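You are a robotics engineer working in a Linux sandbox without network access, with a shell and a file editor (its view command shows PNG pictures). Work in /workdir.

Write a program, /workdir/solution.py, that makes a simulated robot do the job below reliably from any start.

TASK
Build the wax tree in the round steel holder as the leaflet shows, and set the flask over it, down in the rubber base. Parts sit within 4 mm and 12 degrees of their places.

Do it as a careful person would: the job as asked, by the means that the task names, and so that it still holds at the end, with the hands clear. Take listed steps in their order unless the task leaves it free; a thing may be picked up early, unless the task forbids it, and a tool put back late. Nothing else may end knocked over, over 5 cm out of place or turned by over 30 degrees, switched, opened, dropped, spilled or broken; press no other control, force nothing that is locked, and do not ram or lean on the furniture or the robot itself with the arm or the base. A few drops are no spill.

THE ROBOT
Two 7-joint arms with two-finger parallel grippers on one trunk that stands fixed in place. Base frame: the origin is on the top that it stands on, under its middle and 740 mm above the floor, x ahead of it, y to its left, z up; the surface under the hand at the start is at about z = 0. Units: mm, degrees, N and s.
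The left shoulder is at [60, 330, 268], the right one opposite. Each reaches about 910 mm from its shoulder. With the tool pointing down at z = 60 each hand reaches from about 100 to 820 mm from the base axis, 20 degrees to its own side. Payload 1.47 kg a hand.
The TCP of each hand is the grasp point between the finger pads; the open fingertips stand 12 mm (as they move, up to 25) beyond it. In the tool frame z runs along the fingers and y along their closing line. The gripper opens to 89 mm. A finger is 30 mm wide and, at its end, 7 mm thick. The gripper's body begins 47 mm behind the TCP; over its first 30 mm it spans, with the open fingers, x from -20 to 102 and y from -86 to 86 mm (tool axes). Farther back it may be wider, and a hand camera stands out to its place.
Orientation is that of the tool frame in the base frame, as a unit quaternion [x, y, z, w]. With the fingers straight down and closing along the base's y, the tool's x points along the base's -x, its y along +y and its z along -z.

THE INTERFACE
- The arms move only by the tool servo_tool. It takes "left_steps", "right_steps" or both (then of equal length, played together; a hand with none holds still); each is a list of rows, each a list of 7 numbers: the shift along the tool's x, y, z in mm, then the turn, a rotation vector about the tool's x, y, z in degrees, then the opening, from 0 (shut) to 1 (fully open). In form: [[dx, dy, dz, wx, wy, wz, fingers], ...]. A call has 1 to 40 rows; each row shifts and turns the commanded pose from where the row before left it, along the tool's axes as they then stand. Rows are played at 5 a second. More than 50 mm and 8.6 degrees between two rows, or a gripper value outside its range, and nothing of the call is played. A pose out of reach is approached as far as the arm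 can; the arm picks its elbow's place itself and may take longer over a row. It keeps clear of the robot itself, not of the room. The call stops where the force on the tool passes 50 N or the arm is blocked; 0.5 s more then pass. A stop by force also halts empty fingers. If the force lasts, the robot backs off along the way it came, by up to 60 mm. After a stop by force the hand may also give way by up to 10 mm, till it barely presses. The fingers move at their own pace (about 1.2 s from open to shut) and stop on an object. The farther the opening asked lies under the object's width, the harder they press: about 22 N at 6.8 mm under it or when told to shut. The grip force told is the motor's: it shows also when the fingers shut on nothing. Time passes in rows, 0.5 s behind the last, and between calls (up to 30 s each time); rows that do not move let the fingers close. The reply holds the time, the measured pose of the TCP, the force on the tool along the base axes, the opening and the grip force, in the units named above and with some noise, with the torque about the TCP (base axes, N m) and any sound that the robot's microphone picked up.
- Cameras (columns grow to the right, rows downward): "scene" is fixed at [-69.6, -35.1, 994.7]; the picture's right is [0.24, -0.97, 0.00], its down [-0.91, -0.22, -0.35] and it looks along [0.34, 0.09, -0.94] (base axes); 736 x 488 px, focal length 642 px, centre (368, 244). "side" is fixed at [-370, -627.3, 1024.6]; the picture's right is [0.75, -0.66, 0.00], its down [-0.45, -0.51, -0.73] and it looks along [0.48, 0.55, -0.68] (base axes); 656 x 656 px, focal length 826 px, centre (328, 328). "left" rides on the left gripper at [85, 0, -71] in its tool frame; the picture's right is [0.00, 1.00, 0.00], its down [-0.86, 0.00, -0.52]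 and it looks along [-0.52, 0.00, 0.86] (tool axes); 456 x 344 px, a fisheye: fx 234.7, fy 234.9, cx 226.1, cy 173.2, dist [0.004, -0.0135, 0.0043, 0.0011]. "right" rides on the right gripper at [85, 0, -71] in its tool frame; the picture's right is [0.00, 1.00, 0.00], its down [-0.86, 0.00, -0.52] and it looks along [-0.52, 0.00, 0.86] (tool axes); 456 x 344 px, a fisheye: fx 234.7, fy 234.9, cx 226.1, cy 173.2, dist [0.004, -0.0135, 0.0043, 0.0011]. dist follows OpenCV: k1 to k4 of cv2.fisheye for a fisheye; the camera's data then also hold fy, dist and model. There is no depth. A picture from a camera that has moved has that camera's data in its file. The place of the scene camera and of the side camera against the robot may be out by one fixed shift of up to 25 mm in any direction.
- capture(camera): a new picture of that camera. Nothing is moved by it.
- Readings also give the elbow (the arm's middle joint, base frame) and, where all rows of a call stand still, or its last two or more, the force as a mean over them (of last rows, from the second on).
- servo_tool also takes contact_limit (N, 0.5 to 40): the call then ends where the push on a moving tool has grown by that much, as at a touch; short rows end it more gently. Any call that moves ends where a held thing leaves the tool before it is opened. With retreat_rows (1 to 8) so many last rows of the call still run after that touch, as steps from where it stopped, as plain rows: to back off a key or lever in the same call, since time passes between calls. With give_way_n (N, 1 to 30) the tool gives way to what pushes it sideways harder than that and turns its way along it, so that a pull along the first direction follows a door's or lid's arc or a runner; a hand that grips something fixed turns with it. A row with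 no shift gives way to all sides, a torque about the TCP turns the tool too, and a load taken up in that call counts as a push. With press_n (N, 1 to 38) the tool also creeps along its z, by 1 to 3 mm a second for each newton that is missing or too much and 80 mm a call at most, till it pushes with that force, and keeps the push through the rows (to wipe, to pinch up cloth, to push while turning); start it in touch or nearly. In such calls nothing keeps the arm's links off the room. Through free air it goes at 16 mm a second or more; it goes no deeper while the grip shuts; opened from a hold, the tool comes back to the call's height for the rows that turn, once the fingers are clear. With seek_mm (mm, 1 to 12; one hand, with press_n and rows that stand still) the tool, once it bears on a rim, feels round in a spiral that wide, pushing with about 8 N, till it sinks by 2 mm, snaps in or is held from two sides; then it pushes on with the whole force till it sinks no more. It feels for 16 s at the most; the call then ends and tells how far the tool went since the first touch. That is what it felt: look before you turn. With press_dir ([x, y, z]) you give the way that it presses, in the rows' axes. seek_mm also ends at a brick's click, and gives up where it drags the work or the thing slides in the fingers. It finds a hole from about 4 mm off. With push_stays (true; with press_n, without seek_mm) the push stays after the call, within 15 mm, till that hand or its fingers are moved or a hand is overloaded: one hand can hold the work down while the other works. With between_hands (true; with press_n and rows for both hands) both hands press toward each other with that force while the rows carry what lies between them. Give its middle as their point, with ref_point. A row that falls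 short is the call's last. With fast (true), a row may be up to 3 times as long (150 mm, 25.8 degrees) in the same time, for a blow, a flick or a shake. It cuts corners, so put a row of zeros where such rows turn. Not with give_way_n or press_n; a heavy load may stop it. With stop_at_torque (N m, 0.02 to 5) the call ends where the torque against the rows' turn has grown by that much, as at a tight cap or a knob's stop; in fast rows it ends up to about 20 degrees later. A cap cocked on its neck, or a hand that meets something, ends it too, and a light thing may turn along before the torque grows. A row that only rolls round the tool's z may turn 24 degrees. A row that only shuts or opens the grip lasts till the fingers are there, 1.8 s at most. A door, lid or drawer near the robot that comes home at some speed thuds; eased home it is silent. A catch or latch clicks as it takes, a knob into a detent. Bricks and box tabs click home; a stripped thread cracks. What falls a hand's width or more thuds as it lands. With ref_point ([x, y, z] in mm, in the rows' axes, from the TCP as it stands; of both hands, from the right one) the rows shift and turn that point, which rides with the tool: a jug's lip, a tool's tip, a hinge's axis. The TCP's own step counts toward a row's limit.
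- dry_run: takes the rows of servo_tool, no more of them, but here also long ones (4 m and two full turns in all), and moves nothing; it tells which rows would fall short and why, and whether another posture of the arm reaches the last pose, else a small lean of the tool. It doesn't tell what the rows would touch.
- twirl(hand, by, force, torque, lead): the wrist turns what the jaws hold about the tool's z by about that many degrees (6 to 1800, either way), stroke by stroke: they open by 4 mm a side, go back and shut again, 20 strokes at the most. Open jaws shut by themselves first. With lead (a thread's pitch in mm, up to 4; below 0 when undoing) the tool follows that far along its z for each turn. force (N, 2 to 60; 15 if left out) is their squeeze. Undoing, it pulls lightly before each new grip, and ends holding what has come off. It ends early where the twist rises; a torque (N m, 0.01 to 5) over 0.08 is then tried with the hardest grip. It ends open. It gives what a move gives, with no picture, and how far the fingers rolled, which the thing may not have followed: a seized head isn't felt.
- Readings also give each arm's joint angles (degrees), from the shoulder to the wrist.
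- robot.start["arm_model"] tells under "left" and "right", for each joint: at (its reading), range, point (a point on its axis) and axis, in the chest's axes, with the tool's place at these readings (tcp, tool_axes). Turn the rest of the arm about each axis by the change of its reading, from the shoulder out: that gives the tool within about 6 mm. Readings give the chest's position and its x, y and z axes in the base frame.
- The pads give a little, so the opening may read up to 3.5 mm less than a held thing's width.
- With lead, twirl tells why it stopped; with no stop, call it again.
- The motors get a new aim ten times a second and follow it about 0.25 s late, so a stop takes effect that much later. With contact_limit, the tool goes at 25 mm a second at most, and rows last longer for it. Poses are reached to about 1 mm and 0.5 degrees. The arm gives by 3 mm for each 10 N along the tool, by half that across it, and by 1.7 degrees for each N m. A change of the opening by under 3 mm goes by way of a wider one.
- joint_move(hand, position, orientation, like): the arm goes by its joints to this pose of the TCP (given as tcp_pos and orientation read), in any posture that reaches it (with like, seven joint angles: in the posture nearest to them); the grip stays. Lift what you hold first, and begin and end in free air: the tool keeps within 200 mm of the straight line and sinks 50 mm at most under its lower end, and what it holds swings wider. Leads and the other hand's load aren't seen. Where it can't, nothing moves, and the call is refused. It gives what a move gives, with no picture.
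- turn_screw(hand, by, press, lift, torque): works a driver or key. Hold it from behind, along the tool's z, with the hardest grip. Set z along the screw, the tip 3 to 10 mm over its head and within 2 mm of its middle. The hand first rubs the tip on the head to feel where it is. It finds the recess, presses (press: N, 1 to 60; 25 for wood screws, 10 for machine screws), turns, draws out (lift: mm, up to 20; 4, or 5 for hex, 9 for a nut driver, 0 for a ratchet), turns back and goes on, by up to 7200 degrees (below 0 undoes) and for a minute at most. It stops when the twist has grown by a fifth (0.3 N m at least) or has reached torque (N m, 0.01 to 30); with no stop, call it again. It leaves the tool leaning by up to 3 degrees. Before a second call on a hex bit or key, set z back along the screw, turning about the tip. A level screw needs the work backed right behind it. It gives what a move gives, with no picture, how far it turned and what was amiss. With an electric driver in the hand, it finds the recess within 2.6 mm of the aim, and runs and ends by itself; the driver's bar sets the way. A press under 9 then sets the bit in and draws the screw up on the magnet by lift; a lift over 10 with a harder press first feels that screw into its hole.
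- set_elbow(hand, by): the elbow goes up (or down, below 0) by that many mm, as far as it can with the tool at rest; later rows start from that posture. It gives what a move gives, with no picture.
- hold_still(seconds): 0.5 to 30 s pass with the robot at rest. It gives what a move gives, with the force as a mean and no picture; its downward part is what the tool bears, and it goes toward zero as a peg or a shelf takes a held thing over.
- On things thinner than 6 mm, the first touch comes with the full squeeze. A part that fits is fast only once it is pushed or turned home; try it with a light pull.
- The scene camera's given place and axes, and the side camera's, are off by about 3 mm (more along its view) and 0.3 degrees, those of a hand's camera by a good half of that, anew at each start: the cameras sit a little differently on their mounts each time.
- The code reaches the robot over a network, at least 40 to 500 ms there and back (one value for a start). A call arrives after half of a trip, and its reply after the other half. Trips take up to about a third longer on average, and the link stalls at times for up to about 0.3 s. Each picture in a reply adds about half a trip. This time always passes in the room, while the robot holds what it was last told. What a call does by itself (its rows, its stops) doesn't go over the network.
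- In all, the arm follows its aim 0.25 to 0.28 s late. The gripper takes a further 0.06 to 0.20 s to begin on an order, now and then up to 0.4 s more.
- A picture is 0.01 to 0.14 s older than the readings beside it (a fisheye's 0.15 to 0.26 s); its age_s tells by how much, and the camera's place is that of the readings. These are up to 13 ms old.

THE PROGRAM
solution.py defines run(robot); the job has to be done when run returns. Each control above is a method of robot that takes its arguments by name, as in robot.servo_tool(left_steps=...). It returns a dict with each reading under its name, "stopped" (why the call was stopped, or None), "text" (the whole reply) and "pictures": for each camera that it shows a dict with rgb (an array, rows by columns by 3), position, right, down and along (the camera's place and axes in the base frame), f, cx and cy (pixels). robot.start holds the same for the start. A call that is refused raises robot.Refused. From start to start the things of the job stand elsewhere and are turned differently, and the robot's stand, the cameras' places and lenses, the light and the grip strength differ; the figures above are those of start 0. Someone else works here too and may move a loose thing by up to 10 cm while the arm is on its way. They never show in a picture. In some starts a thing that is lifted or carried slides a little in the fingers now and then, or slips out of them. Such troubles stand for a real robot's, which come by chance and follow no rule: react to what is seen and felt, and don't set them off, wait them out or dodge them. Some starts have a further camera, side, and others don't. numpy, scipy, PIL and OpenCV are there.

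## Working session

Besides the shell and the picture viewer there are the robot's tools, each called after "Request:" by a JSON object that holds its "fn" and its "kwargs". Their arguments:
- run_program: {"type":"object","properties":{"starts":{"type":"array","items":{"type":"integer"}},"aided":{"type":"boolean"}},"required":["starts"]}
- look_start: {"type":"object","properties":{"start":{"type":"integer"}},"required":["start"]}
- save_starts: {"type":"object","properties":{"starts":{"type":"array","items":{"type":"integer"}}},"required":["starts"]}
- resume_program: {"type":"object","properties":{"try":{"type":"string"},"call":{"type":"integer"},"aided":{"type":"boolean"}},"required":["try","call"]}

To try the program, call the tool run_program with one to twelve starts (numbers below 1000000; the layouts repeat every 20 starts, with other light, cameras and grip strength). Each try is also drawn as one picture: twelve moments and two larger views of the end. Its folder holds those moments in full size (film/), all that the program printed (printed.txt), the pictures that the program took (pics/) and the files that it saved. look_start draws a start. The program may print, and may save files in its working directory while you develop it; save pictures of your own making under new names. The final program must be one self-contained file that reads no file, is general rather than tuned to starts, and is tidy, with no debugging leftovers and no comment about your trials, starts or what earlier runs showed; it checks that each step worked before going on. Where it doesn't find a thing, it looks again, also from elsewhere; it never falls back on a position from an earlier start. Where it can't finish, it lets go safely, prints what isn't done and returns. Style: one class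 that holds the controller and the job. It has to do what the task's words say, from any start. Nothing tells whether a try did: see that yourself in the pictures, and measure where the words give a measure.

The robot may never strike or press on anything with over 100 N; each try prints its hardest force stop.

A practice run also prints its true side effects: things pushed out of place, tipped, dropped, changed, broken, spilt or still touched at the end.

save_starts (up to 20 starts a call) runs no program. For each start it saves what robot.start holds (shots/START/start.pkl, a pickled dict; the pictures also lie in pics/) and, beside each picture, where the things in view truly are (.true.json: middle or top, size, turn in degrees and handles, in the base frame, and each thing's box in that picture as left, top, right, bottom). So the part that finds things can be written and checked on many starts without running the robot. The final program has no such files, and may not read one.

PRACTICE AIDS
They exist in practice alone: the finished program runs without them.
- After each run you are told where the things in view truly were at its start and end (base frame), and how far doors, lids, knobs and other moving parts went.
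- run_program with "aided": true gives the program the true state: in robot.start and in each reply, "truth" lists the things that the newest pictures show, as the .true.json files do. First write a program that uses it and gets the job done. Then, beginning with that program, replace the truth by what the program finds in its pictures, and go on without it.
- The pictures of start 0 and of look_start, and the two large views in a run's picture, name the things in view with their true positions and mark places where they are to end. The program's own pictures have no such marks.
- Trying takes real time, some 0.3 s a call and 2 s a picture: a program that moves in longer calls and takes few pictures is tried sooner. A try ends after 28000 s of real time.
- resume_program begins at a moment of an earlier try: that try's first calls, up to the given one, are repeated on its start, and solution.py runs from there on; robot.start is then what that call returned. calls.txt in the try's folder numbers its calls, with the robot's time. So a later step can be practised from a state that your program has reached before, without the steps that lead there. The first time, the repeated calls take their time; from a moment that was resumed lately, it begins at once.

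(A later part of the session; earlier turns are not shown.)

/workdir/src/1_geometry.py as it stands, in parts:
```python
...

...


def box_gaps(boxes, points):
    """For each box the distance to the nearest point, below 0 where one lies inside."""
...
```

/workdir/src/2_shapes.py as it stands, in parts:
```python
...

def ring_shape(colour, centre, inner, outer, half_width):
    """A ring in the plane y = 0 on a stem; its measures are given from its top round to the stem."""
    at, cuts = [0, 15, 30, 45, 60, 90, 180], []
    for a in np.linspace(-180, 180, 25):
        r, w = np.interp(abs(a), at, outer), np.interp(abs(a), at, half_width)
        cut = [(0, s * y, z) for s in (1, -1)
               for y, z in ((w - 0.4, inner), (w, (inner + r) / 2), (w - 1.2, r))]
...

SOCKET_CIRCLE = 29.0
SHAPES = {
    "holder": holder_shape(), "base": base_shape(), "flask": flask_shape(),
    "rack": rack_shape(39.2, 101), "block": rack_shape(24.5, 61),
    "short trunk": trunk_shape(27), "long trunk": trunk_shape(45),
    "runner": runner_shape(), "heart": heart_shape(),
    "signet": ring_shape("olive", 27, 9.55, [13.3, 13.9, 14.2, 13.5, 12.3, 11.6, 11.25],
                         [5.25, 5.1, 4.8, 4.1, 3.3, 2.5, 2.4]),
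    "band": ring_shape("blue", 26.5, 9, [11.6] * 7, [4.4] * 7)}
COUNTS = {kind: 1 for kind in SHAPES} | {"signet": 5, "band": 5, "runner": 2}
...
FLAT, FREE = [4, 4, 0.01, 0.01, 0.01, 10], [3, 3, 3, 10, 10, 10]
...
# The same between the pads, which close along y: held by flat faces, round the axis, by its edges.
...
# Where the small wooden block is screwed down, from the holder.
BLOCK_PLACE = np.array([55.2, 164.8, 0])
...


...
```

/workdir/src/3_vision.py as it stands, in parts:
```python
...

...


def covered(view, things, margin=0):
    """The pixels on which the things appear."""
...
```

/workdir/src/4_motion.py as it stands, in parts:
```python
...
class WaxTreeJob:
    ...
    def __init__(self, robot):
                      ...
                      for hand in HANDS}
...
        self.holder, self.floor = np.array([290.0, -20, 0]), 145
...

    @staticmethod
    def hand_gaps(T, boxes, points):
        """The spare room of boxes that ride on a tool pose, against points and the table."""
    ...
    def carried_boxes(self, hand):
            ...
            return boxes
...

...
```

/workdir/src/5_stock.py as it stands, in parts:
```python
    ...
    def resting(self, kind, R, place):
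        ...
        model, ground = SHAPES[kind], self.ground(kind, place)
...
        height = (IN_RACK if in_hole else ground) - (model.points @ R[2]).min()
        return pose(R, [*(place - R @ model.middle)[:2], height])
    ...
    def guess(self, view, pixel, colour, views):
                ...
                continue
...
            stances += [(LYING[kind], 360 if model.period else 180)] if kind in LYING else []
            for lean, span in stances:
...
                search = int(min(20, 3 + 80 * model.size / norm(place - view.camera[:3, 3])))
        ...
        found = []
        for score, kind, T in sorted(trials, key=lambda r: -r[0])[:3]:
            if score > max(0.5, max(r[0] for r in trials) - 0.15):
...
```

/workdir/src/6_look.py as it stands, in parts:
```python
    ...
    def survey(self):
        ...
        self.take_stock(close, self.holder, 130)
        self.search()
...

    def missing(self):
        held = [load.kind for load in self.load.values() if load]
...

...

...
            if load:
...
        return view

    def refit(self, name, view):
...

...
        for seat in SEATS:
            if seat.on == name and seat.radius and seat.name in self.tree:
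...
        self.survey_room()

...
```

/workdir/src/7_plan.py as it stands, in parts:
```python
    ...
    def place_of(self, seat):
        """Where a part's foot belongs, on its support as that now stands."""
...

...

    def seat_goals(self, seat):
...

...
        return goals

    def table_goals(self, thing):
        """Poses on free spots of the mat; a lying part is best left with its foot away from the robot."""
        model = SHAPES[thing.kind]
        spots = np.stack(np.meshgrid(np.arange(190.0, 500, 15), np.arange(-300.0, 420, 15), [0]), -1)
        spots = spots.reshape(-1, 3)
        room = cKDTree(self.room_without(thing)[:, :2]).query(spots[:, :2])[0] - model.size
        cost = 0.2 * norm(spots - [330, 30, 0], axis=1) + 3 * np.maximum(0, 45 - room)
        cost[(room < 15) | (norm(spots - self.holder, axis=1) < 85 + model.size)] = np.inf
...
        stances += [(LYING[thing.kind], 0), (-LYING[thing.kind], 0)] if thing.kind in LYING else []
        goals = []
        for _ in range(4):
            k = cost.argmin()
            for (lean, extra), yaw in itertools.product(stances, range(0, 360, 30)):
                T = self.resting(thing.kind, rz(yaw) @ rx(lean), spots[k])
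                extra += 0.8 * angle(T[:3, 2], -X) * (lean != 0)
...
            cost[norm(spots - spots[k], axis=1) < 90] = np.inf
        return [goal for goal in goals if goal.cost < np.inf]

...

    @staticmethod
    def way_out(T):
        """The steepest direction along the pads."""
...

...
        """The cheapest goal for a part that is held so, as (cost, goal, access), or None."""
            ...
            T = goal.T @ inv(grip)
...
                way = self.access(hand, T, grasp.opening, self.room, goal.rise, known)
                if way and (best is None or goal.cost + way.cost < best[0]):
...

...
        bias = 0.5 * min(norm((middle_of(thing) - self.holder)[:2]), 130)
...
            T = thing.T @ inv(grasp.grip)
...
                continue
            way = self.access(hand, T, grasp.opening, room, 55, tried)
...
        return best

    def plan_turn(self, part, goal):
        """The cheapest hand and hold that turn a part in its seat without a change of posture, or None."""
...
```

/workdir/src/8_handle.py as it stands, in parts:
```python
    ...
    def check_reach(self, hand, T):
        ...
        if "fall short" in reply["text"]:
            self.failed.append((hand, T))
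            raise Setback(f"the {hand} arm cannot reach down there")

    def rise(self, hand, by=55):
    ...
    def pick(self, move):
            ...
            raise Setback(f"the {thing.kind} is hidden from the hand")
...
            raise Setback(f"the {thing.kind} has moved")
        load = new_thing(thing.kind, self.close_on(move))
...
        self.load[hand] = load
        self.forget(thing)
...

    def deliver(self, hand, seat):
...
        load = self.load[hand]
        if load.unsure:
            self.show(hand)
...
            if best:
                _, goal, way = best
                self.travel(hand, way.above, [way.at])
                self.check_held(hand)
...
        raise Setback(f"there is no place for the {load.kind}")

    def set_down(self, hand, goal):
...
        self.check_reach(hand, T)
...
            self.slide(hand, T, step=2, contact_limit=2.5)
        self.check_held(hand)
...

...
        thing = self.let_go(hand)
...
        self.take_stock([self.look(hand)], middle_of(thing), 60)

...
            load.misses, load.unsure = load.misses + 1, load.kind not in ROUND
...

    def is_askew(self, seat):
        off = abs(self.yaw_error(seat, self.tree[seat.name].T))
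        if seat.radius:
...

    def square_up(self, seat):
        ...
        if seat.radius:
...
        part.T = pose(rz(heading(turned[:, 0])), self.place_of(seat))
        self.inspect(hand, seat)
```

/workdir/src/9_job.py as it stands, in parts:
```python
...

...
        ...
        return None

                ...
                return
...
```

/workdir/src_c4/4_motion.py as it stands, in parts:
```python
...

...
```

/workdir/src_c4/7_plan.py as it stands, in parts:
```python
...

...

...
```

```bash
cd /workdir; cat > src/2b_holds.py <<'EOF'

# ---------------------------------------------------------------- grips and seats

# How exactly a hold controls its part: to move it aside, to set it in a firm hole, in a loose socket.
ROUGH, FAIR, EXACT = range(3)


def hold(frame, tilt, width, below, gap, slack, grade, cost=0):
    """A way to grip a part. The frame lies at the point to be gripped, z up, y along the closing line.

    The fingers reach `below` under that point; tilted, they do so with one corner. The result's
    grip is the part's pose in the tool frame.
    """
    R, a = tool_axes(0, tilt), np.radians(abs(tilt))
    inset = below / (np.sin(a) + np.cos(a))
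    contact = np.array([np.sign(tilt) * (15 - inset), 0, finger_reach(width) - inset])
    return SimpleNamespace(grip=inv(frame @ pose(R, -R @ contact)), contact=contact, width=width,
                           opening=width + 2 * gap, slack=slack, grade=grade, cost=cost)


def upright_holds(tips, width, gap, yaw_step):
    slack = BY_FACES if yaw_step == 180 else BY_SHAFT
    return [hold(pose(rz(yaw), (tips + 6) * Z), tilt, width, 6, gap, slack, EXACT, 2 * abs(tilt))
            for yaw in range(0, 360, yaw_step) for tilt in (0, 22, -22, 38, -38)]


def lying_frames(height):
    for up, along in itertools.product((Y, -Y), (Z, -Z)):
        yield pose(np.array([along, np.cross(up, along), up]).T, height * Z)


def lying_holds(height, width, below):
    return [hold(frame, tilt, width, below, 3, BY_EDGES, FAIR, 30 + abs(abs(tilt) - 45))
            for frame in lying_frames(height) for tilt in (0, 25, -25, 35, -35, 45, -45, 55, -55, 62, -62)]


def ring_holds(height, radius, wall):
    """Holds for a lying ring: across it, askew across it, by its stem, or by its wall from inside and out."""
    holds = lying_holds(height, 23.2, 3.4)
    for frame, way in itertools.product(lying_frames(height), (25, -25)):
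        holds += [hold(frame @ pose(rz(way)), tilt, 23.5, 3.2, 3, BY_EDGES, ROUGH, 60) for tilt in (0, 40, -40)]
    for frame, tilt in itertools.product(lying_frames(7), (32, -32, 45, -45, 58, -58)):
        holds.append(hold(frame, tilt, 4, 1.4, 3, BY_EDGES, ROUGH, 130))
    for frame, way, side in itertools.product(lying_frames(height), (0, 40, -40), (1, -1)):
        frame = frame @ pose(rz(way)) @ pose(p=side * radius * Y)
        if frame[2, 3] < height + 1:
            holds += [hold(frame, tilt, wall, 3.4, 3, BY_EDGES, ROUGH, 110) for tilt in (45, -45)]
    return holds


# The opening of an empty hand that hovers over its work: wide enough to look between the fingers.
LOOKING = 50
RINGS = ("signet", "band")
HOLDS = {
    "base": upright_holds(7, 16, 5, 30),
    "short trunk": upright_holds(10, 11.9, 4, 30) + lying_holds(14, 11.9, 4.5),
    "long trunk": upright_holds(32, 11.9, 3, 18) + lying_holds(34, 11.9, 4.5),
    "runner": upright_holds(8.5, 14.5, 2.75, 18),
    "heart": upright_holds(27.4, 5.8, 3, 180) + lying_holds(30, 23.6, 2.6),
    "signet": upright_holds(31, 10.5, 2.5, 180) + ring_holds(27.3, 10.5, 2.2),
    "band": upright_holds(24, 8.8, 3, 180) + ring_holds(26.5, 10.3, 2.8),
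    "flask": [hold(pose(rz(yaw)) @ pose(p=(0, 47.8 * side, 106)), 0, 4.4, 6, 4, BY_EDGES, EXACT)
              for yaw in range(0, 360, 18) for side in (1, -1)]}


def new_seat(name, kind, on, height, depth, push, yaw=None, radius=0):
    """A part's place on another: its height there, how deep it goes in, how hard it may be pushed."""
    return SimpleNamespace(name=name, kind=kind, on=on, height=height, depth=depth, push=push,
                           yaw=yaw, radius=radius)


def ring_seats(kind, runner):
    """The sockets in an order that keeps the loose runner in balance."""
    return [new_seat(f"{kind} {k + 1}", kind, runner, 2.6, 8, 3, yaw, SOCKET_CIRCLE)
            for k, yaw in enumerate((36, 180, -36, 108, -108))]


SEATS = [new_seat("rubber base", "base", "holder", 4, 6, 25),
         new_seat("short trunk", "short trunk", "rubber base", 9.3, 7, 20),
         new_seat("lower runner", "runner", "short trunk", 19.2, 7.8, 12, 180),
         *ring_seats("signet", "lower runner"),
         new_seat("long trunk", "long trunk", "lower runner", 10.2, 7.8, 12),
         new_seat("upper runner", "runner", "long trunk", 37.2, 7.8, 8, 180),
         *ring_seats("band", "upper runner"),
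         new_seat("heart", "heart", "upper runner", 10.2, 7.8, 8, 90),
         new_seat("flask", "flask", "rubber base", 5, 14, 20)]
# Where a part's foot is tried, from the aimed place, when it lands on the rim of its hole.
PROBES = [0 * X, *(1.3 * rz(a) @ X for a in (0, 180, 120, 300, 60, 240))]


def new_goal(T, cost, grade=ROUGH, depth=0, push=0, seat=None, rise=55):
    """A pose for a part: on the mat, in a hole of some depth, or in its seat."""
    return SimpleNamespace(T=T, cost=cost, grade=grade, depth=depth, push=push, seat=seat, rise=rise)

EOF
cat > ed.py <<'EOF'
from sub import sub
sub('2_shapes.py','SEATED, ROCKING = [0.15, 0.15, 0.01, 0.01, 0.01, 6], [0.5, 0.5, 0.3, 6, 6, 6]','SEATED, ROCKING = [1, 1, 0.01, 0.01, 0.01, 6], [0.5, 0.5, 0.3, 6, 6, 6]')
sub('2_shapes.py','''BLOCK_PLACE = np.array([55.2, 164.8, 0])
''','''BLOCK_PLACE = np.array([55.2, 164.8, 0])
# The mouths of the rack's holes, and the height at which a ring stands in one.
RACK_HOLES, IN_RACK = np.array([(x, y, 14.2) for x in (-20, 20) for y in range(-80, 81, 40)]), 6.3
''')
sub('3_vision.py','''def covered(view''','''def dark_spot(view, place, reach):
    """The middle of the small hole near a place on a level face, or None."""
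    steps = np.arange(-reach - 6, reach + 6.1, 0.25)
    grid = place + np.stack(np.meshgrid(steps, steps, [0]), -1)[:, :, 0]
    image = np.log(sample(view.colour[..., 0], project(view, grid), cv2.INTER_CUBIC) + 0.1)
    depth = (cv2.GaussianBlur(image, (0, 0), 14) - cv2.GaussianBlur(image, (0, 0), 6))[24:-24, 24:-24]
    _, best, _, (column, row) = cv2.minMaxLoc(depth)
    spot = grid[row + 24, column + 24]
    return spot if best > 0.1 and abs(spot - place).max() < reach else None


def covered(view''')
sub('4_motion.py','self.things, self.tree, self.failed = [], {}, []','self.things, self.tree, self.holes, self.failed = [], {}, [], []')
sub('4_motion.py','''        P = apply(load.T, SHAPES[load.kind].skin)
        return np.concatenate([boxes, [[P.min(0), P.max(0)]]])''','''        return np.concatenate([boxes, bounds(skin_of(load))])''')
sub('1_geometry.py','''def box_gaps(''','''def bounds(points):
    return np.array([[points.min(0), points.max(0)]])


def box_gaps(''')
sub('5_stock.py','''        in_hole = kind == "band" and R[2, 2] > 0.9 and ground > 10
        height = (6.3 if in_hole''','''        in_hole = kind in RINGS and R[2, 2] > 0.9 and ground > 10
        height = (IN_RACK if in_hole''')
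sub('5_stock.py','''            stances = [(0, model.period)] * (kind != "signet")
''','''            in_rack = self.ground(kind, at_height(view, pixel, 33)) > 10
            stances = [(0, model.period)] * (kind != "signet" or in_rack)
''')
sub('5_stock.py','place = at_height(view, pixel, 5 if lean else model.middle[2])','place = at_height(view, pixel, 5 if lean else model.middle[2] + IN_RACK * (kind in RINGS))')
sub('5_stock.py','''        for score, kind, T in sorted(trials, key=lambda r: -r[0])[:3]:''','''        for score, kind, T in sorted(trials, key=lambda r: -r[0])[:3]:''')
s=open('src/6_look.py').read();i=s.index('    def refit(')
s=s[:i]+'''    def find_holes(self):
        """Finds the empty holes of the rack from close by."""
        for rack in self.all_of("rack"):
            views = self.look_round(middle_of(rack), 2, 210)
            self.settle(rack, views)
            rack.fixed, self.holes = True, []
            others = [thing for thing in self.things if thing is not rack]
            clear = [(view, ~covered(view, others, 6)) for view in views]
            for hole in apply(rack.T, RACK_HOLES):
                spots = [dark_spot(view, hole, 7) for view, mask in clear if in_sight(view, hole[None])[0]
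                         and mask[tuple(project(view, hole).astype(int)[::-1])]]
                spots = [spot for spot in spots if spot is not None]
                if spots and np.ptp(spots, axis=0).max() < 2.5:
                    self.holes.append(np.mean(spots, axis=0))

    def unhidden(self, view, part):
        """The view without what the held part and the higher parts of the tree hide of this one."""
        for other in self.tree.values():
            if other.T[2, 3] > part.T[2, 3] + 1 and other.kind != "runner":
                view = behind(view, other.T, bounds(SHAPES[other.kind].points))
        for hand, load in self.load.items():
            if load:
                view = behind(view, self.tool(hand) @ load.T, bounds(SHAPES[load.kind].points))
        return view

    def refit(self, name, view):
        """Follows a part of the tree that has shifted or turned a little."""
        trial = new_thing(self.tree[name].kind, self.tree[name].T)
        fit([trial], [self.unhidden(view, trial)], [SEATED], (4, 3, 2, 1.5))
        self.follow(name, trial.T)

    def follow(self, name, T):
        """Notes a new pose for a part of the tree and the rings on it."""
        change, self.tree[name].T = T @ inv(self.tree[name].T), T
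        for seat in SEATS:
            if seat.on == name and seat.radius and seat.name in self.tree:
                self.tree[seat.name].T = change @ self.tree[seat.name].T
        self.survey_room()

    def lean_of(self, name, view):
        """How far a runner is tipped on its pin."""
        trial = new_thing("runner", self.tree[name].T)
        fit([trial], [self.unhidden(view, trial)], [ROCKING], (5, 4, 3, 2, 1.5))
        return angle(trial.T[:3, 2], Z)

    def gauge(self, hand, views):
        """The pose in the tool frame that the views give the held part; one view keeps its height."""
        load = self.load[hand]
        frame = pose(ry(heading(load.T[[2, 0], 2])))
        views = [seen_from(view, inv(self.tool(hand) @ frame)) for view in views]
        trial = new_thing(load.kind, inv(frame) @ load.T)
        slack = load.hold.slack * np.array([1, 1, 1 if len(views) > 1 else 0.01, 1, 1, 1])
        fit([trial], views, [slack], (4, 3, 2, 1.5, 1.5))
        load.score = agreement(views, trial)
        return frame @ trial.T

    def show(self, hand):
        """Measures the grip with both cameras."""
        self.park(OTHER[hand])
        self.travel(hand, SHOWN)
        self.check_held(hand)
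        self.load[hand].T = self.gauge(hand, [self.look(hand), self.view(OTHER[hand])])
        self.load[hand].unsure = False

    def check_grip(self, hand, view):
        """Makes sure by the hand's own camera that the part has not slid in the fingers."""
        load, eye = self.load[hand], self.mount[hand][:3, 3]
        T, points = self.gauge(hand, [view]), np.outer([0, 1], SHAPES[load.kind].middle)
        slid = max(np.radians(angle(a - eye, b - eye)) * norm(a - eye)
                   for a, b in zip(apply(T, points), apply(load.T, points)))
        self.slid = slid
        if slid > 1.3 and load.kind not in ROUND and load.misses < 2:
            load.unsure, load.misses = True, load.misses + 0.5
            raise Setback(f"the {load.kind} has slid in the fingers")
        if load.hold.slack == BY_SHAFT:
            load.T = T

'''
open('src/6_look.py','w').write(s)
sub('6_look.py','''        self.search()

    def missing''','''        self.search()
        self.find_holes()

    def missing''')
s=open('src/7_plan.py').read();i=s.index('    def seat_goals(');k=s.index('    def table_goals(')
s=s[:i]+'''    def seat_goals(self, seat):
        """The poses in which a part may go into its seat. The heart can be turned afterwards."""
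        step = {"runner": 72, "flask": 18, "long trunk": 18}.get(seat.kind, 180 if seat.radius else 30)
        poses = [pose(rz((seat.yaw or 0) + yaw), self.place_of(seat)) for yaw in range(0, 360, step)]
        return [new_goal(T, 90 * (abs(self.yaw_error(seat, T)) > 1), EXACT if seat.radius else FAIR,
                         seat.depth, seat.push, seat, 140 if seat.kind == "flask" else 55) for T in poses]

    def rack_goals(self, thing):
        """Poses in the free holes of the rack, where a ring can be gripped anew from above."""
        room, goals = self.room_without(thing), []
        room = cKDTree(room[room[:, 2] > 15.5, :2])
        for hole in self.holes if thing.kind in RINGS else ():
            free = room.query(hole[:2])[0]
            cost = 0.15 * norm(hole - [330, 100, 0]) + 4 * max(0, 28 - free) + max(0, 150 - norm(hole))
            if free > 17:
                goals += [new_goal(pose(rz(yaw), [*hole[:2], IN_RACK]), cost, FAIR, hole[2] - IN_RACK, 5)
                          for yaw in range(0, 360, 20)]
        return goals

'''+s[k:]
open('src/7_plan.py','w').write(s)
sub('7_plan.py','goals.append(SimpleNamespace(T=T, seat=None, cost=cost[k] + extra, rise=55))','goals.append(new_goal(T, cost[k] + extra))')
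sub('7_plan.py','''        stances = [(0, 60 * (model.period == 180 and thing.kind != "heart"))]
''','''        stances = [(0, 0)] * (thing.kind not in RINGS)
''')
sub('7_plan.py','''    @staticmethod
    def way_out''','''    def goal_sets(self, part, seat):
        """Where a part may go, the most useful places first."""
        if part.kind == seat.kind:
            yield self.seat_goals(seat)
        yield self.rack_goals(part)
        yield self.table_goals(part)

    @staticmethod
    def way_out''')
sub('7_plan.py','''    def best_goal(self, hand, grip, opening, goals, known):''','''    def best_goal(self, hand, grasp, grip, goals, known):''')
sub('7_plan.py','''            if T[2, 2] < -0.35 and (best is None or goal.cost + 30 < best[0]):
                way = self.access(hand, T, opening,''','''            if T[2, 2] < -0.35 and grasp.grade >= goal.grade and (best is None or goal.cost + 30 < best[0]):
                way = self.access(hand, T, grasp.opening,''')
sub('7_plan.py','''        aside = all(goal.seat is None for goal in goals)
''','')
sub('7_plan.py','''                if T[2, 2] > -0.35 or abs(T[2, 1]) > 0.6 or not (grasp.exact or aside) or all(
                        (goal.T @ inv(grasp.grip))[2, 2] > -0.35 for goal in goals):''','''                if T[2, 2] > -0.35 or abs(T[2, 1]) > 0.6 or all(
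                        grasp.grade < goal.grade or goal.T[2, :3] @ grasp.grip[2, :3] > -0.35 for goal in goals):''')
sub('7_plan.py','self.best_goal(hand, grasp.grip, grasp.opening, goals, known)','self.best_goal(hand, grasp, grasp.grip, goals, known)')
sub('8_handle.py','''        self.failed.append((hand, T))
        self.withdraw(hand, grasp)''','''        self.failed.append((hand, T))
        thing.views = []
        self.withdraw(hand, grasp)''')
sub('8_handle.py','''        if not any(thing is t for t in self.things) or not alike(before, thing.T, 8, 15):
            raise''','''        if all(thing is not t for t in self.things) or not alike(before, thing.T, 8, 15) or (
                thing.leans and not thing.views):
            raise''')
sub('8_handle.py','''        load.hold, load.width, load.aside = move.hold, self.opening(hand), move.goal.seat is None
        load.misses, load.unsure = 0, thing.kind not in ROUND and thing.kind != "runner"
''','''        load.hold, load.width, load.misses = move.hold, self.opening(hand), 0
        load.unsure = move.goal.depth > 0 and move.hold.slack != BY_SHAFT and thing.kind != "flask"
''')
s=open('src/8_handle.py').read();i=s.index('    def deliver(');k=s.index('    def is_askew(')
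s=s[:i]+'''    def deliver(self, hand, seat):
        """Takes the held part to its seat or, where that cannot be, to the rack or a free spot."""
        load = self.load[hand]
        if load.unsure:
            self.show(hand)
        for goals in self.goal_sets(load, seat) if load.misses < 4 else [self.table_goals(load)]:
            best = self.best_goal(hand, load.hold, load.T, goals, {})
            if best:
                _, goal, way = best
                self.travel(hand, way.above, [way.at])
                self.check_held(hand)
                return self.insert(hand, goal) if goal.depth else self.set_down(hand, goal)
        raise Setback(f"there is no place for the {load.kind}")

    def set_down(self, hand, goal):
        T = shifted(goal.T @ inv(self.load[hand].T), -3 * Z)
        self.check_reach(hand, T)
        if not self.slide(hand, shifted(T, 15 * Z), step=10, contact_limit=3):
            self.slide(hand, T, step=2, contact_limit=2.5)
        self.check_held(hand)
        self.leave_loose(hand, goal)

    def leave_loose(self, hand, goal):
        thing = self.let_go(hand)
        thing.T = self.resting(thing.kind, goal.T[:3, :3], middle_of(thing))
        self.take_stock([self.look(hand)], middle_of(thing), 60)

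    def insert(self, hand, goal):
        """Puts the held part into a hole of the rack or into its seat, and lets go."""
        load, seat, view = self.load[hand], goal.seat, self.look(hand)
        self.check_grip(hand, view)
        if seat and load.kind not in ROUND:
            self.refit(seat.on, view)
            goal.T = pose(goal.T[:3, :3], self.place_of(seat))
        self.check_reach(hand, goal.T @ inv(load.T))
        if not (self.socket_in(hand, goal) if seat and seat.radius else self.press_in(hand, goal)):
            load.misses, load.unsure = load.misses + 1, load.kind not in ROUND
            self.rise(hand, goal.rise)
            raise Setback(f"the {load.kind} did not go in")
        if not seat:
            return self.leave_loose(hand, goal)
        self.tree[seat.name] = part = self.let_go(hand)
        part.fixed, part.T = True, pose(rz(heading(part.T[:, 0])), self.place_of(seat))
        self.inspect(hand, seat)

    def press_in(self, hand, goal):
        """Feels for the mouth of a firm hole and pushes the part home; tells whether it got there."""
        load = self.load[hand]
        T, foot = goal.T @ inv(load.T), load.T[:3, 3]
        for probe in PROBES:
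            self.steer(hand, shifted(T, probe + (goal.depth + 2.5) * Z), foot)
            left = self.foot(hand)[2] - goal.T[2, 3]
            for force in np.minimum((3, 5, 8, 25, 25), goal.push):
                self.slide(hand, shifted(self.aim[hand], -(left + 1 + 0.3 * force) * Z),
                           step=1.5, contact_limit=float(force))
                self.check_held(hand)
                left = self.foot(hand)[2] - goal.T[2, 3]
                if left < 1 or (left > goal.depth - 0.7 and force > 3):
                    break
            if left < 2 or left > goal.depth + 3:
                return left < 2
            self.slide(hand, shifted(self.aim[hand], (goal.depth + 2.5 - left) * Z), step=3)
        return False

    def socket_in(self, hand, goal):
        """Lowers a ring into its socket, and turns the runner to its bearing with it.

        The runner is too light to be felt: a stem that lands on the rim tips it instead.
        """
        load, seat = self.load[hand], goal.seat
        T, foot, runner = goal.T @ inv(load.T), load.T[:3, 3], self.tree[seat.on]
        if self.steer(hand, shifted(T, (seat.depth + 1.5) * Z), foot):
            return False
        self.slide(hand, shifted(self.aim[hand], (goal.T[2, 3] + 3 - self.foot(hand)[2]) * Z), step=1)
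        if self.lean_of(seat.on, self.look(hand)) > 4.5:
            return False
        before = self.place_of(seat)
        self.follow(seat.on, pose(rz(heading(runner.T[:, 0]) - self.bearing(seat.on)), runner.T[:3, 3]))
        way = self.place_of(seat) - before + (before[2] + 0.4 - self.foot(hand)[2]) * Z
        self.slide(hand, shifted(self.aim[hand], way), step=1)
        self.check_held(hand)
        return True

    def bearing(self, name):
        """How far a runner is turned from where the leaflet shows it."""
        return wrap(heading(self.tree[name].T[:, 0]) - 180, 72)

    def inspect(self, hand, seat):
        """Checks that the part stands in its seat, after the hand has left it."""
        view = self.look(hand)
        self.refit(seat.on if seat.radius else seat.name, view)

'''+s[k:]
open('src/8_handle.py','w').write(s)
sub('7_plan.py','''        offset = rz((seat.yaw or 0) - 180) @ [seat.radius, 0, seat.height]
        return apply(self.tree[seat.on].T, offset)''','''        way = seat.yaw + self.bearing(seat.on) if seat.radius else 0
        return self.tree[seat.on].T[:3, 3] + rz(way) @ [seat.radius, 0, seat.height]''')
sub('8_handle.py','''            return off > 5 or abs(wrap(heading(self.tree[seat.on].T[:, 0]) - 180)) > 3
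        return off > (2.5 if seat.kind == "runner" else 5)''','''            return off > 6 or (seat.name.endswith("5") and abs(self.bearing(seat.on)) > 2.5)
        return off > (10 if seat.kind == "runner" else 5)''')
sub('8_handle.py','''            support.T = pose(rz(180 + heading(turned[:3, 3] - support.T[:3, 3]) - seat.yaw), support.T[:3, 3])
''','''            self.follow(seat.on, pose(rz(heading(support.T[:, 0]) - self.bearing(seat.on)), support.T[:3, 3]))
''')
sub('9_job.py','''        move = None if strays else self.plan(parts, self.seat_goals(seat))
        for part in parts:
            move = move or self.plan([part], self.table_goals(part))
''','''        move = self.choose(parts, seat)
''')
sub('9_job.py','''    def fetch(self''','''    def choose(self, parts, seat):
        """The move that brings one of the parts furthest towards the seat, or None."""
        for sets in itertools.zip_longest(*(self.goal_sets(part, seat) for part in parts), fillvalue=[]):
            moves = [self.plan(part, goals) for part, goals in zip(parts, sets) if goals]
            if any(moves):
                return min(filter(None, moves), key=lambda move: move.cost)
        return None

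    def fetch(self''')
s=open('src/7_plan.py').read();i=s.index('    def plan(');k=s.index('    def plan_turn(')
s=s[:i]+'''    def plan(self, thing, goals):
        """The cheapest hand and hold that bring a thing to one of the goals, or None."""
        best, lowest, room, tried, known = None, np.inf, self.room_without(thing), {}, {}
        least = min(goal.cost for goal in goals) + 20
        bias = 0.5 * min(norm((middle_of(thing) - self.holder)[:2]), 130)
        for grasp, hand in itertools.product(sorted(HOLDS[thing.kind], key=lambda grasp: grasp.cost), HANDS):
            T = thing.T @ inv(grasp.grip)
            if T[2, 2] > -0.35 or abs(T[2, 1]) > 0.6 or grasp.cost + 20 + least > lowest or all(
                    grasp.grade < goal.grade or goal.T[2, :3] @ grasp.grip[2, :3] > -0.35 for goal in goals):
                continue
            way = self.access(hand, T, grasp.opening, room, 55, tried)
            if way and grasp.cost + way.cost + least < lowest:
                placing = self.best_goal(hand, grasp, grasp.grip, goals, known)
                if placing and grasp.cost + way.cost + placing[0] < lowest:
                    lowest = grasp.cost + way.cost + placing[0]
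                    best = SimpleNamespace(thing=thing, hand=hand, hold=grasp, way=way, goal=placing[1],
                                           cost=lowest + bias)
        return best

'''+s[k:]
open('src/7_plan.py','w').write(s)
EOF
python ed.py
cat > t11.py <<'EOF'
exec(open('/workdir/job.py').read())
def mk(s):
    j=WaxTreeJob.__new__(WaxTreeJob);j.load={'left':None,'right':None};j.failed=[];j.floor=60;j.random=np.random.default_rng(0)
    j.readings={h+'_joint angles':PARKED for h in HANDS}
    det=pickle.load(open('v/det%d.pkl'%s,'rb'));fit_,_=pickle.load(open('v/fit%d.pkl'%s,'rb'))
    j.things=[new_thing(t.kind,t.T,t.kind=='holder') for t in fit_]+[new_thing(t.kind,t.T,t.kind!='flask') for t in det if t.kind in('rack','block','flask')]
    H=j.all_of('holder')[0];j.holder=H.T[:3,3];j.tree={'holder':H};j.furnish(j.holder);j.holes=list(apply(j.all_of('rack')[0].T,RACK_HOLES));return j
def desc(j,m):
    T=m.thing.T@inv(m.hold.grip);G=m.goal.T@inv(m.hold.grip)
    return '%s%s%.0f/%.0f(%.0f+%.0f)'%(m.hand[0],{60:'A',130:'S',110:'W'}[m.hold.cost] if not m.hold.grade else '',angle(T[:3,2],-Z),angle(G[:3,2],-Z),m.way.cost,m.cost-m.way.cost-m.hold.cost-m.goal.cost-0.5*min(norm((middle_of(m.thing)-j.holder)[:2]),130))
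if __name__=='__main__':
  for s in map(int,sys.argv[1:]):
    j=mk(s);out=[];t0=_t.time()
    for seat in SEATS:
        for k in range(8):
            parts=j.strays(seat) or j.loose(seat.kind);m=j.choose(parts,seat)
            if not m: out.append('FAIL '+seat.name+str([(t.kind,middle_of(t).round()) for t in parts]));break
            out.append(('' if m.goal.seat else 'K-' if m.goal.depth else 'RELAY-')+m.thing.kind[:2]+':'+desc(j,m));m.thing.T=m.goal.T
            if m.goal.seat: m.thing.fixed=True;j.tree[seat.name]=m.thing
            j.survey_room()
            if m.goal.seat: break
        if seat.name not in j.tree:
            t=j.loose(seat.kind)[0];t.T=pose(rz(seat.yaw or 0),j.place_of(seat));t.fixed=True;j.tree[seat.name]=t;j.survey_room()
    print(s,'%.0fs'%(_t.time()-t0),' '.join(out),flush=True)
EOF
sed -i 's|m=re.search(r.*|m=re.search(r":[lr]\\d+/\\d+\\((\\d+)\\+(\\d+)\\)$",x.strip())|; s|m=re.search(r"\(.*\)",x|m=re.search(r'"'"'\1'"'"',x|' show11.sh; sed -i 's/<80/<100/g' show11.sh
(OMP_NUM_THREADS=1 timeout 560 python t11.py 0 2 4 6 8 10 12 14 16 18 > v/a.txt 2>&1 &  OMP_NUM_THREADS=1 timeout 560 python t11.py 1 3 5 7 9 11 13 15 17 19 > v/b.txt 2>&1; wait); bash show11.sh | cut -c1-260
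```

```text
0 123s R-he:l0/0(25+29) R-si:lW40/40(30+45) R-si:r40/40(27+21) K-si:r50/35(144+35)
2 121s FAIL flask[('flask', array([-9., -1., 65.]))]
4 101s R-si:lA45/36(50+51) R-si:l20/20(28+38) K-si:r50/35(116+37) R-si:rA36/36(36+78) K-si:r50/35(116+37) R-si:r20/20(130+65) K-si:r50/35(116+37) ba:l22/22(145+40)
1 117s R-lo:l0/0(24+28)
3 117s R-si:r30/30(40+50) R-si:l30/30(43+46) R-si:l30/30(43+46) R-si:l30/30(43+46) R-si:l30/30(43+46) R-si:l30/30(43+46) R-si:l30/30(43+46) R-si:l30/30(43+46)
5 79s K-si:r40/45(164+147) R-si:l21/40(43+28) K-si:r40/45(60+147) R-si:l30/30(22+32) K-si:r40/45(369+147) FAIL signet 5[('signet', array([74., 21.,  4.]))]
7 85s R-he:r0/0(25+28) K-si:l40/45(101+92)
9 91s R-si:rW50/50(57+44) K-si:l50/35(100+22) R-si:l30/30(18+31)
```

```bash
cd /workdir; cat > ed.py <<'EOF'
from sub import sub
sub('7_plan.py','(best is None or goal.cost + 30 < best[0])','(best is None or goal.cost + 50 < best[0])')
sub('7_plan.py','for yaw in range(0, 360, 20)]','for yaw in range(0, 360, 30)]')
sub('7_plan.py','''        least = min(goal.cost for goal in goals) + 20
        bias = 0.5 * min(norm((middle_of(thing) - self.holder)[:2]), 130)
''','''        least = min(goal.cost for goal in goals) + 35
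''')
sub('7_plan.py','grasp.cost + 20 + least > lowest','grasp.cost + 35 + least > lowest')
sub('7_plan.py','''goal=placing[1],
                                           cost=lowest + bias)''','''goal=placing[1], cost=lowest)''')
sub('9_job.py','''        for sets in itertools.zip_longest(*(self.goal_sets(part, seat) for part in parts), fillvalue=[]):
            moves = [self.plan(part, goals) for part, goals in zip(parts, sets) if goals]
            if any(moves):
                return min(filter(None, moves), key=lambda move: move.cost)
        return None''','''        parts = sorted(parts, key=lambda part: norm(middle_of(part) - self.holder))
        for sets in itertools.zip_longest(*(self.goal_sets(part, seat) for part in parts), fillvalue=[]):
            moves = []
            for part, goals in zip(parts, sets):
                if goals and not any(move.cost < 170 for move in moves):
                    moves += filter(None, [self.plan(part, goals)])
            if moves:
                return min(moves, key=lambda move: move.cost)
        return None''')
EOF
python ed.py; sed -i 's/-0.5\*min(norm((middle_of(m.thing)-j.holder)\[:2\]),130)//' t11.py
cat > t18.py <<'EOF'
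exec(open('t11.py').read().split("if __name__")[0])
j=mk(3)
print([(middle_of(t).round(),round(t.T[2,2],2)) for t in j.loose('signet')], len(j.rack_goals(j.loose('signet')[0])))
for t in j.loose('signet'):
    t0=_t.time();m=j.plan(t,j.rack_goals(t));print(m and desc(j,m),'%.1f'%(_t.time()-t0))
    if not m:
        m=j.plan(t,j.table_goals(t));print('  table',m and (desc(j,m),middle_of(new_thing('signet',m.goal.T)).round(),heading(m.goal.T[:,2])))
        t.T=m.goal.T;j.survey_room();m=j.plan(t,j.rack_goals(t));print('  then',m and desc(j,m))
for s,p in ((5,(74,21)),(16,(291,363)),(16,(483,236)),(11,(290,114)),(13,(297,22))):
    j=mk(s);t=min(j.loose('signet'),key=lambda t:norm(middle_of(t)[:2]-p));room=j.room_without(t);ok=[]
    for g in HOLDS['signet']:
        T=t.T@inv(g.grip)
        if T[2,2]<-.35 and abs(T[2,1])<.6:
            c=j.tightness(T,g.opening,room,55)
            if c<np.inf: ok.append((g.cost,round(c),round(angle(T[:3,2],-Z)),[len(j.postures(h,T)[0]) for h in HANDS]))
    near=sorted((round(cKDTree(skin_of(u)).query(skin_of(t))[0].min(),1),u.kind) for u in j.things if u is not t)[:2]
    print(s,p,'stem heading %.0f'%heading(-t.T[:,2]),near,ok[:12])
EOF
OMP_NUM_THREADS=1 python t18.py
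```

```text
[(array([137., 249.,   4.]), np.float64(0.09)), (array([381., 285.,   4.]), np.float64(0.09)), (array([197., 166.,   4.]), np.float64(0.09)), (array([ 246., -240.,    4.]), np.float64(0.09)), (array([181., -59.,   4.]), np.float64(0.09))] 60
l40/45(45+74) 1.7
None 0.1
  table ('r40/40(52+56)', array([ 220., -150.,    4.]), np.float64(180.0))
  then r50/35(230+28)
l40/45(39+74) 3.3
l50/35(37+49) 2.8
l50/35(70+49) 3.8
5 (74, 21) stem heading -96 [(np.float64(53.0), 'runner'), (np.float64(71.7), 'rack')] []
16 (291, 363) stem heading -39 [(np.float64(61.0), 'long trunk'), (np.float64(67.8), 'flask')] [(50, 0, 20, [0, 0]), (40, 0, 30, [0, 0]), (30, 0, 40, [0, 0]), (40, 0, 50, [0, 0]), (47, 0, 57, [0, 0]), (50, 0, 20, [0, 0]), (40, 0, 30, [0, 0]), (30, 0, 40, [0, 0]), (60, 0, 36, [0, 0]), (60, 0, 36, [0, 0]), (60, 0, 36, [0, 0]), (60, 0, 36, [0, 0])]
16 (483, 236) stem heading 135 [(np.float64(45.2), 'flask'), (np.float64(127.9), 'block')] [(130, 66, 27, [81, 53])]
11 (290, 114) stem heading -79 [(np.float64(8.6), 'rack'), (np.float64(14.7), 'block')] [(130, 0, 37, [123, 215]), (130, 11, 27, [350, 47]), (130, 13, 27, [352, 70]), (130, 0, 37, [123, 219]), (130, 0, 50, [54, 391])]
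13 (297, 22) stem heading 153 [(np.float64(0.5), 'holder'), (np.float64(22.7), 'signet')] []
```

```bash
cd /workdir; cat > ed.py <<'EOF'
from sub import sub
sub('2_shapes.py','''def ring_shape(colour, centre, inner, outer, half_width):
    """A ring in the plane y = 0 on a stem; its measures are given from its top round to the stem."""
    at, cuts = [0, 15, 30, 45, 60, 90, 180], []
    for a in np.linspace(-180, 180, 25):
        r, w = np.interp(abs(a), at, outer), np.interp(abs(a), at, half_width)
''','''def ring_cut(kind, a):
    """A ring's outer radius and half width at an angle from its top."""
    return [np.interp(abs(a), [0, 15, 30, 45, 60, 90, 180], row) for row in RINGS[kind][2:]]


def ring_shape(kind, colour):
    """A ring in the plane y = 0, on a stem."""
    (centre, inner, _, _), cuts = RINGS[kind], []
    for a in np.linspace(-180, 180, 25):
        r, w = ring_cut(kind, a)
''')
sub('2_shapes.py','''    "signet": ring_shape("olive", 27, 9.55, [13.3, 13.9, 14.2, 13.5, 12.3, 11.6, 11.25],
                         [5.25, 5.1, 4.8, 4.1, 3.3, 2.5, 2.4]),
    "band": ring_shape("blue", 26.5, 9, [11.6] * 7, [4.4] * 7)}''','''    "signet": ring_shape("signet", "olive"), "band": ring_shape("band", "blue")}''')
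sub('2_shapes.py','''SOCKET_CIRCLE = 29.0
''','''SOCKET_CIRCLE = 29.0
# The rings: height of the centre, inner radius, and outer radii and half widths from top to stem.
RINGS = {"signet": (27, 9.55, [13.3, 13.9, 14.2, 13.5, 12.3, 11.6, 11.25], [5.25, 5.1, 4.8, 4.1, 3.3, 2.5, 2.4]),
         "band": (26.5, 9, [11.6] * 7, [4.4] * 7)}
''')
s=open('src/2b_holds.py').read();i=s.index('def ring_holds');k=s.index('# The opening of an empty')
s=s[:i]+'''def ring_holds(kind):
    """Holds for a lying ring: across it, askew across it, by its stem, or by its wall."""
    centre, inner, _, _ = RINGS[kind]
    holds = lying_holds(centre + 0.2, 23.2, 3.4)
    for frame, way, tilt in itertools.product(lying_frames(centre), (25, -25), (0, 40, -40)):
        holds.append(hold(frame @ pose(rz(way)), tilt, 23.5, 3.2, 3, BY_EDGES, ROUGH, 60))
    for frame, tilt in itertools.product(lying_frames(7), (32, -32, 45, -45, 58, -58)):
        holds.append(hold(frame, tilt, 4, 1.4, 3, BY_EDGES, ROUGH, 130))
    for a, up, along, tilt in itertools.product((0, 45, -45, 90, -90, 130, -130), (Y, -Y), (X, -X), (45, -45)):
        outer, half_width = ring_cut(kind, a)
        point = (inner - 0.9 + outer) / 2 * Z + (half_width - 2) * up
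        frame = pose(ry(a), centre * Z) @ pose(np.array([along, np.cross(up, along), up]).T, point)
        holds.append(hold(frame, tilt, outer - inner + 0.9, 2, 2.6, BY_EDGES, ROUGH, 110))
    return holds


'''+s[k:]
s=s.replace('RINGS = ("signet", "band")\n','').replace('ring_holds(27.3, 10.5, 2.2)','ring_holds("signet")').replace('ring_holds(26.5, 10.3, 2.8)','ring_holds("band")')
open('src/2b_holds.py','w').write(s)
s=open('src/7_plan.py').read();i=s.index('    def table_goals(');k=s.index('    def goal_sets(')
s=s[:i]+'''    def table_goals(self, thing):
        """Poses on free spots of the mat, from where the thing is easily taken up again."""
        model, room = SHAPES[thing.kind], self.room_without(thing)
        spots = np.stack(np.meshgrid(np.arange(190.0, 500, 15), np.arange(-300.0, 420, 15), [0]), -1)
        spots = spots.reshape(-1, 3)
        free = cKDTree(room[:, :2]).query(spots[:, :2])[0] - model.size
        cost = 0.2 * norm(spots - [330, 30, 0], axis=1) + 3 * np.maximum(0, 45 - free)
        cost[(free < 15) | (norm(spots - self.holder, axis=1) < 85 + model.size)] = np.inf
        leans = [0] * (thing.kind not in RINGS)
        leans += [LYING[thing.kind], -LYING[thing.kind]] if thing.kind in LYING else []
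        goals, known = [], {}
        for _ in range(5):
            k = cost.argmin()
            for lean, yaw in itertools.product(leans, range(0, 360, 30) if cost[k] < np.inf else ()):
                T = self.resting(thing.kind, rz(yaw) @ rx(lean), spots[k])
                goals.append(new_goal(T, cost[k] + (self.righting_cost(thing.kind, T, room, known) if lean else 0)))
            cost[norm(spots - spots[k], axis=1) < 90] = np.inf
        return goals

    def righting_cost(self, kind, T, room, known):
        """How hard it is to grip a lying part so that it can be set upright."""
        holds = [grasp for grasp in HOLDS[kind] if grasp.grade == FAIR and grasp.cost == 30
                 and grasp.grip[2, 2] < 0 and T[2, :3] @ grasp.grip[2, :3] < 0]
        ways = [self.access(hand, T @ inv(grasp.grip), grasp.opening, room, 55, known)
                for grasp in holds for hand in HANDS]
        return min((way.cost for way in ways if way), default=500)

'''+s[k:]
open('src/7_plan.py','w').write(s)
EOF
python ed.py;  OMP_NUM_THREADS=1 python t18.py | cut -c1-250
(OMP_NUM_THREADS=1 timeout 500 python t11.py 16 18 12 10 14 8 6 > v/a.txt 2>&1 &  OMP_NUM_THREADS=1 timeout 500 python t11.py 3 5 11 13 15 17 19 > v/b.txt 2>&1; wait); bash show11.sh | cut -c1-260
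```

```text
[(array([137., 249.,   4.]), np.float64(0.09)), (array([381., 285.,   4.]), np.float64(0.09)), (array([197., 166.,   4.]), np.float64(0.09)), (array([ 246., -240.,    4.]), np.float64(0.09)), (array([181., -59.,   4.]), np.float64(0.09))] 60
l40/45(45+75) 1.8
None 0.1
  table ('r30/30(40+51)', array([400., 225.,   4.]), np.float64(-30.000000000000004))
  then l40/45(17+75)
l40/45(39+75) 4.1
l50/35(37+49) 3.4
l50/35(70+49) 4.1
5 (74, 21) stem heading -96 [(np.float64(53.0), 'runner'), (np.float64(71.7), 'rack')] []
16 (291, 363) stem heading -39 [(np.float64(61.0), 'long trunk'), (np.float64(67.8), 'flask')] [(50, 0, 20, [0, 0]), (40, 0, 30, [0, 0]), (30, 0, 40, [0, 0]), (40, 0, 50, [0, 0]), (47, 0, 57, [0, 0]), (50, 0, 20, [0, 0]), (40, 0, 30, [0, 0]), (30, 0,
16 (483, 236) stem heading 135 [(np.float64(45.2), 'flask'), (np.float64(127.9), 'block')] [(130, 66, 27, [81, 53]), (110, 0, 45, [8, 0]), (110, 0, 41, [0, 0]), (110, 0, 41, [0, 0])]
11 (290, 114) stem heading -79 [(np.float64(8.6), 'rack'), (np.float64(14.7), 'block')] [(130, 0, 37, [123, 215]), (130, 11, 27, [350, 47]), (130, 13, 27, [352, 70]), (130, 0, 37, [123, 219]), (130, 0, 50, [54, 391]), (110, 0, 45, [58, 56]), (110, 93
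13 (297, 22) stem heading 153 [(np.float64(0.5), 'holder'), (np.float64(22.7), 'signet')] [(110, 0, 43, [169, 58]), (110, 0, 48, [52, 343]), (110, 0, 43, [69, 331]), (110, 0, 47, [336, 33]), (110, 0, 43, [49, 329]), (110, 0, 40, [132, 49]), (110, 0, 
16 125s R-si:rW42/49(41+67) R-si:lA36/36(37+34) R-si:r40/40(40+49) R-si:lW45/45(78+53) R-si:lW49/49(76+41)
18 112s R-si:lA44/36(27+22) K-si:l57/28(212+56) R-si:l30/30(24+19) R-si:r20/20(52+35) si:l0/0(106+24) R-si:l11/40(37+39) K-si:r50/35(118+74)
12 66s K-si:l63/45(100+108) K-si:l40/45(214+108) R-si:l30/30(13+37) R-si:r30/30(38+36)
10 58s R-si:rW40/41(31+18)
14 35s R-si:r30/30(42+30)
8 60s K-si:l57/28(141+42) R-si:l30/30(45+36) R-si:l50/50(63+58) fl:l0/0(166+35)
3 43s R-si:r30/30(40+51)
5 89s R-si:l20/20(34+22) R-si:l11/30(39+22) K-si:r50/35(100+32) R-si:l30/30(49+35) FAIL signet 5[('signet', array([74., 21.,  4.]))]
11 67s R-sh:r0/0(27+40) R-si:l30/30(42+33) R-si:rW49/49(41+48)
13 73s R-si:rW40/42(23+38) R-si:lW47/40(32+17) K-si:r50/35(175+32) K-si:r50/35(266+32)
15 52s R-si:l30/30(52+32) R-si:l30/30(43+33)
17 35s K-si:l40/45(151+44)
19 42s R-lo:r0/0(27+40) K-si:l50/35(154+29) K-si:l57/28(175+47) R-si:l40/40(83+37)
```

```bash
cd /workdir; cat > ed.py <<'EOF'
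from sub import sub
sub('2b_holds.py','''    for a, up, along, tilt in itertools.product((0, 45, -45, 90, -90, 130, -130), (Y, -Y), (X, -X), (45, -45)):
''','''    for a, up, along in itertools.product((0, 45, -45, 90, -90, 130, -130), (Y, -Y), (X, -X)):
''')
sub('2b_holds.py','''        holds.append(hold(frame, tilt, outer - inner + 0.9, 2, 2.6, BY_EDGES, ROUGH, 110))
    return holds
''','''        holds += [hold(frame, tilt, outer - inner + 0.9, 2, 2.6, BY_EDGES, ROUGH, 110 + 2 * abs(abs(tilt) - 45))
                  for tilt in (33, -33, 45, -45, 58, -58)]
    skin = SHAPES[kind].skin
    return [grasp for grasp in holds if box_gaps(hand_boxes(grasp.opening), apply(grasp.grip, skin)).min() > 0.8]
''')
EOF
python ed.py; sed -i "s/{60:'A',130:'S',110:'W'}\[m.hold.cost\]/{60:'A',130:'S'}.get(m.hold.cost,'W')/" t11.py; cat >> t18.py <<'EOF'
from collections import Counter
for k in RINGS: print(k,Counter((g.grade,g.cost) for g in HOLDS[k]))
EOF
OMP_NUM_THREADS=1 python t18.py | tail -7| cut -c1-350
```

```text
5 (74, 21) stem heading -96 [(np.float64(53.0), 'runner'), (np.float64(71.7), 'rack')] []
16 (291, 363) stem heading -39 [(np.float64(61.0), 'long trunk'), (np.float64(67.8), 'flask')] [(50, 0, 20, [0, 0]), (40, 0, 30, [0, 0]), (30, 0, 40, [0, 0]), (40, 0, 50, [0, 0]), (47, 0, 57, [0, 0]), (50, 0, 20, [0, 0]), (40, 0, 30, [0, 0]), (30, 0, 40, [0, 0]), (60, 0, 36, [0, 0]), (60, 0, 36, [0, 0]), (60, 0, 36, [0, 0]), (60, 0, 36, [0, 0])]
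16 (483, 236) stem heading 135 [(np.float64(45.2), 'flask'), (np.float64(127.9), 'block')] [(130, 66, 27, [81, 53]), (134, 0, 33, [15, 0]), (110, 0, 45, [8, 0]), (136, 0, 58, [0, 0]), (134, 0, 33, [41, 0]), (136, 6, 62, [0, 0]), (134, 0, 29, [53, 0]), (110, 0, 41, [0, 0]), (134, 0, 29, [40, 0]), (110, 0, 41, [0, 0])]
11 (290, 114) stem heading -79 [(np.float64(8.6), 'rack'), (np.float64(14.7), 'block')] [(130, 0, 37, [123, 215]), (130, 11, 27, [350, 47]), (130, 13, 27, [352, 70]), (130, 0, 37, [123, 219]), (130, 0, 50, [54, 391]), (134, 7, 33, [131, 63]), (134, 8, 33, [149, 67]), (134, 8, 33, [149, 67]), (134, 7, 33, [135, 55]), (110, 0, 45, [58, 56]), (136, 0,
13 (297, 22) stem heading 153 [(np.float64(0.5), 'holder'), (np.float64(22.7), 'signet')] [(134, 0, 36, [75, 367]), (134, 0, 31, [220, 54]), (110, 0, 43, [169, 58]), (136, 0, 56, [48, 73]), (134, 0, 31, [220, 70]), (134, 0, 36, [72, 383]), (110, 0, 48, [52, 343]), (136, 0, 60, [22, 26]), (134, 0, 31, [112, 275]), (110, 0, 43, [69, 331]), (110, 0, 4
signet Counter({(0, 110): 56, (0, 134): 32, (0, 136): 32, (0, 60): 24, (0, 130): 24, (1, 40): 16, (1, 50): 8, (1, 30): 8, (1, 47): 8, (2, 44): 4, (2, 76): 4, (1, 75): 4, (2, 0): 2})
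band Counter({(0, 110): 56, (0, 136): 56, (0, 134): 48, (0, 60): 24, (0, 130): 20, (1, 40): 16, (1, 50): 8, (1, 30): 8, (1, 47): 8, (2, 44): 4, (2, 76): 4, (1, 75): 4, (2, 0): 2})
```

```bash
cd /workdir; cat > t19.py <<'EOF'
exec(open('t11.py').read().split("if __name__")[0])
j=mk(5);t=min(j.loose('signet'),key=lambda t:norm(middle_of(t)[:2]-(74,21)));room=j.room_without(t);R=[]
for g in HOLDS['signet']:
    T=t.T@inv(g.grip)
    if T[2,2]<-.35 and abs(T[2,1])<.6:
        gaps=j.hand_gaps(T,hand_boxes(g.opening),room);w=j.way_out(T)
        up=[j.hand_gaps(shifted(T,u*w),hand_boxes(g.opening),room)[4:].min() for u in (15,35,55)]
        R.append((gaps[4:].min().round(1),gaps[4:].argmin()+4,np.round(up),g.cost,round(angle(T[:3,2],-Z)),round(heading(-T[:,2])),round(T[2,0],1),[len(j.postures(h,T)[0]) for h in HANDS]))
for r in sorted(R,key=lambda r:-r[0])[:8]: print(*r)
V,TT=load_views(5);V=sorted([v for v in V if in_sight(v,np.array([[74,21,0.],[0,0,60]])).all()],key=lambda v:norm(v.camera[:3,3]-[74,21,0]))
ims=[]
for v in V[:3]:
    im,pr=crop(v,[50,10,50],110,400)
    P=j.fixed[(norm(j.fixed[:,:2],axis=1)<130)&(j.fixed[:,2]<125)]
    for u in pr(P[::5]): cv2.circle(im,tuple(int(a) for a in np.round(u)),0,(0,255,255),-1)
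    ims.append(im)
sheet(ims,3)
EOF
OMP_NUM_THREADS=1 python t19.py
```

```text
18.1 9 [28. 21. 16.] 136 58 -9 0.8 [106, 108]
11.5 12 [ 8.  4. -0.] 136 62 -53 0.9 [67, 256]
11.0 12 [12. 12. 12.] 47 57 84 0.8 [0, 0]
8.0 10 [ 2.  2. -2.] 134 33 -13 -0.5 [171, 174]
5.8 10 [4. 4. 1.] 60 36 57 -0.6 [188, 24]
3.9 7 [ 4.  4. -2.] 110 40 84 -0.6 [76, 0]
3.4 10 [-1. -2. -1.] 134 30 33 -0.5 [168, 76]
3.0 10 [-1. -3. -4.] 134 29 39 -0.5 [192, 78]
```

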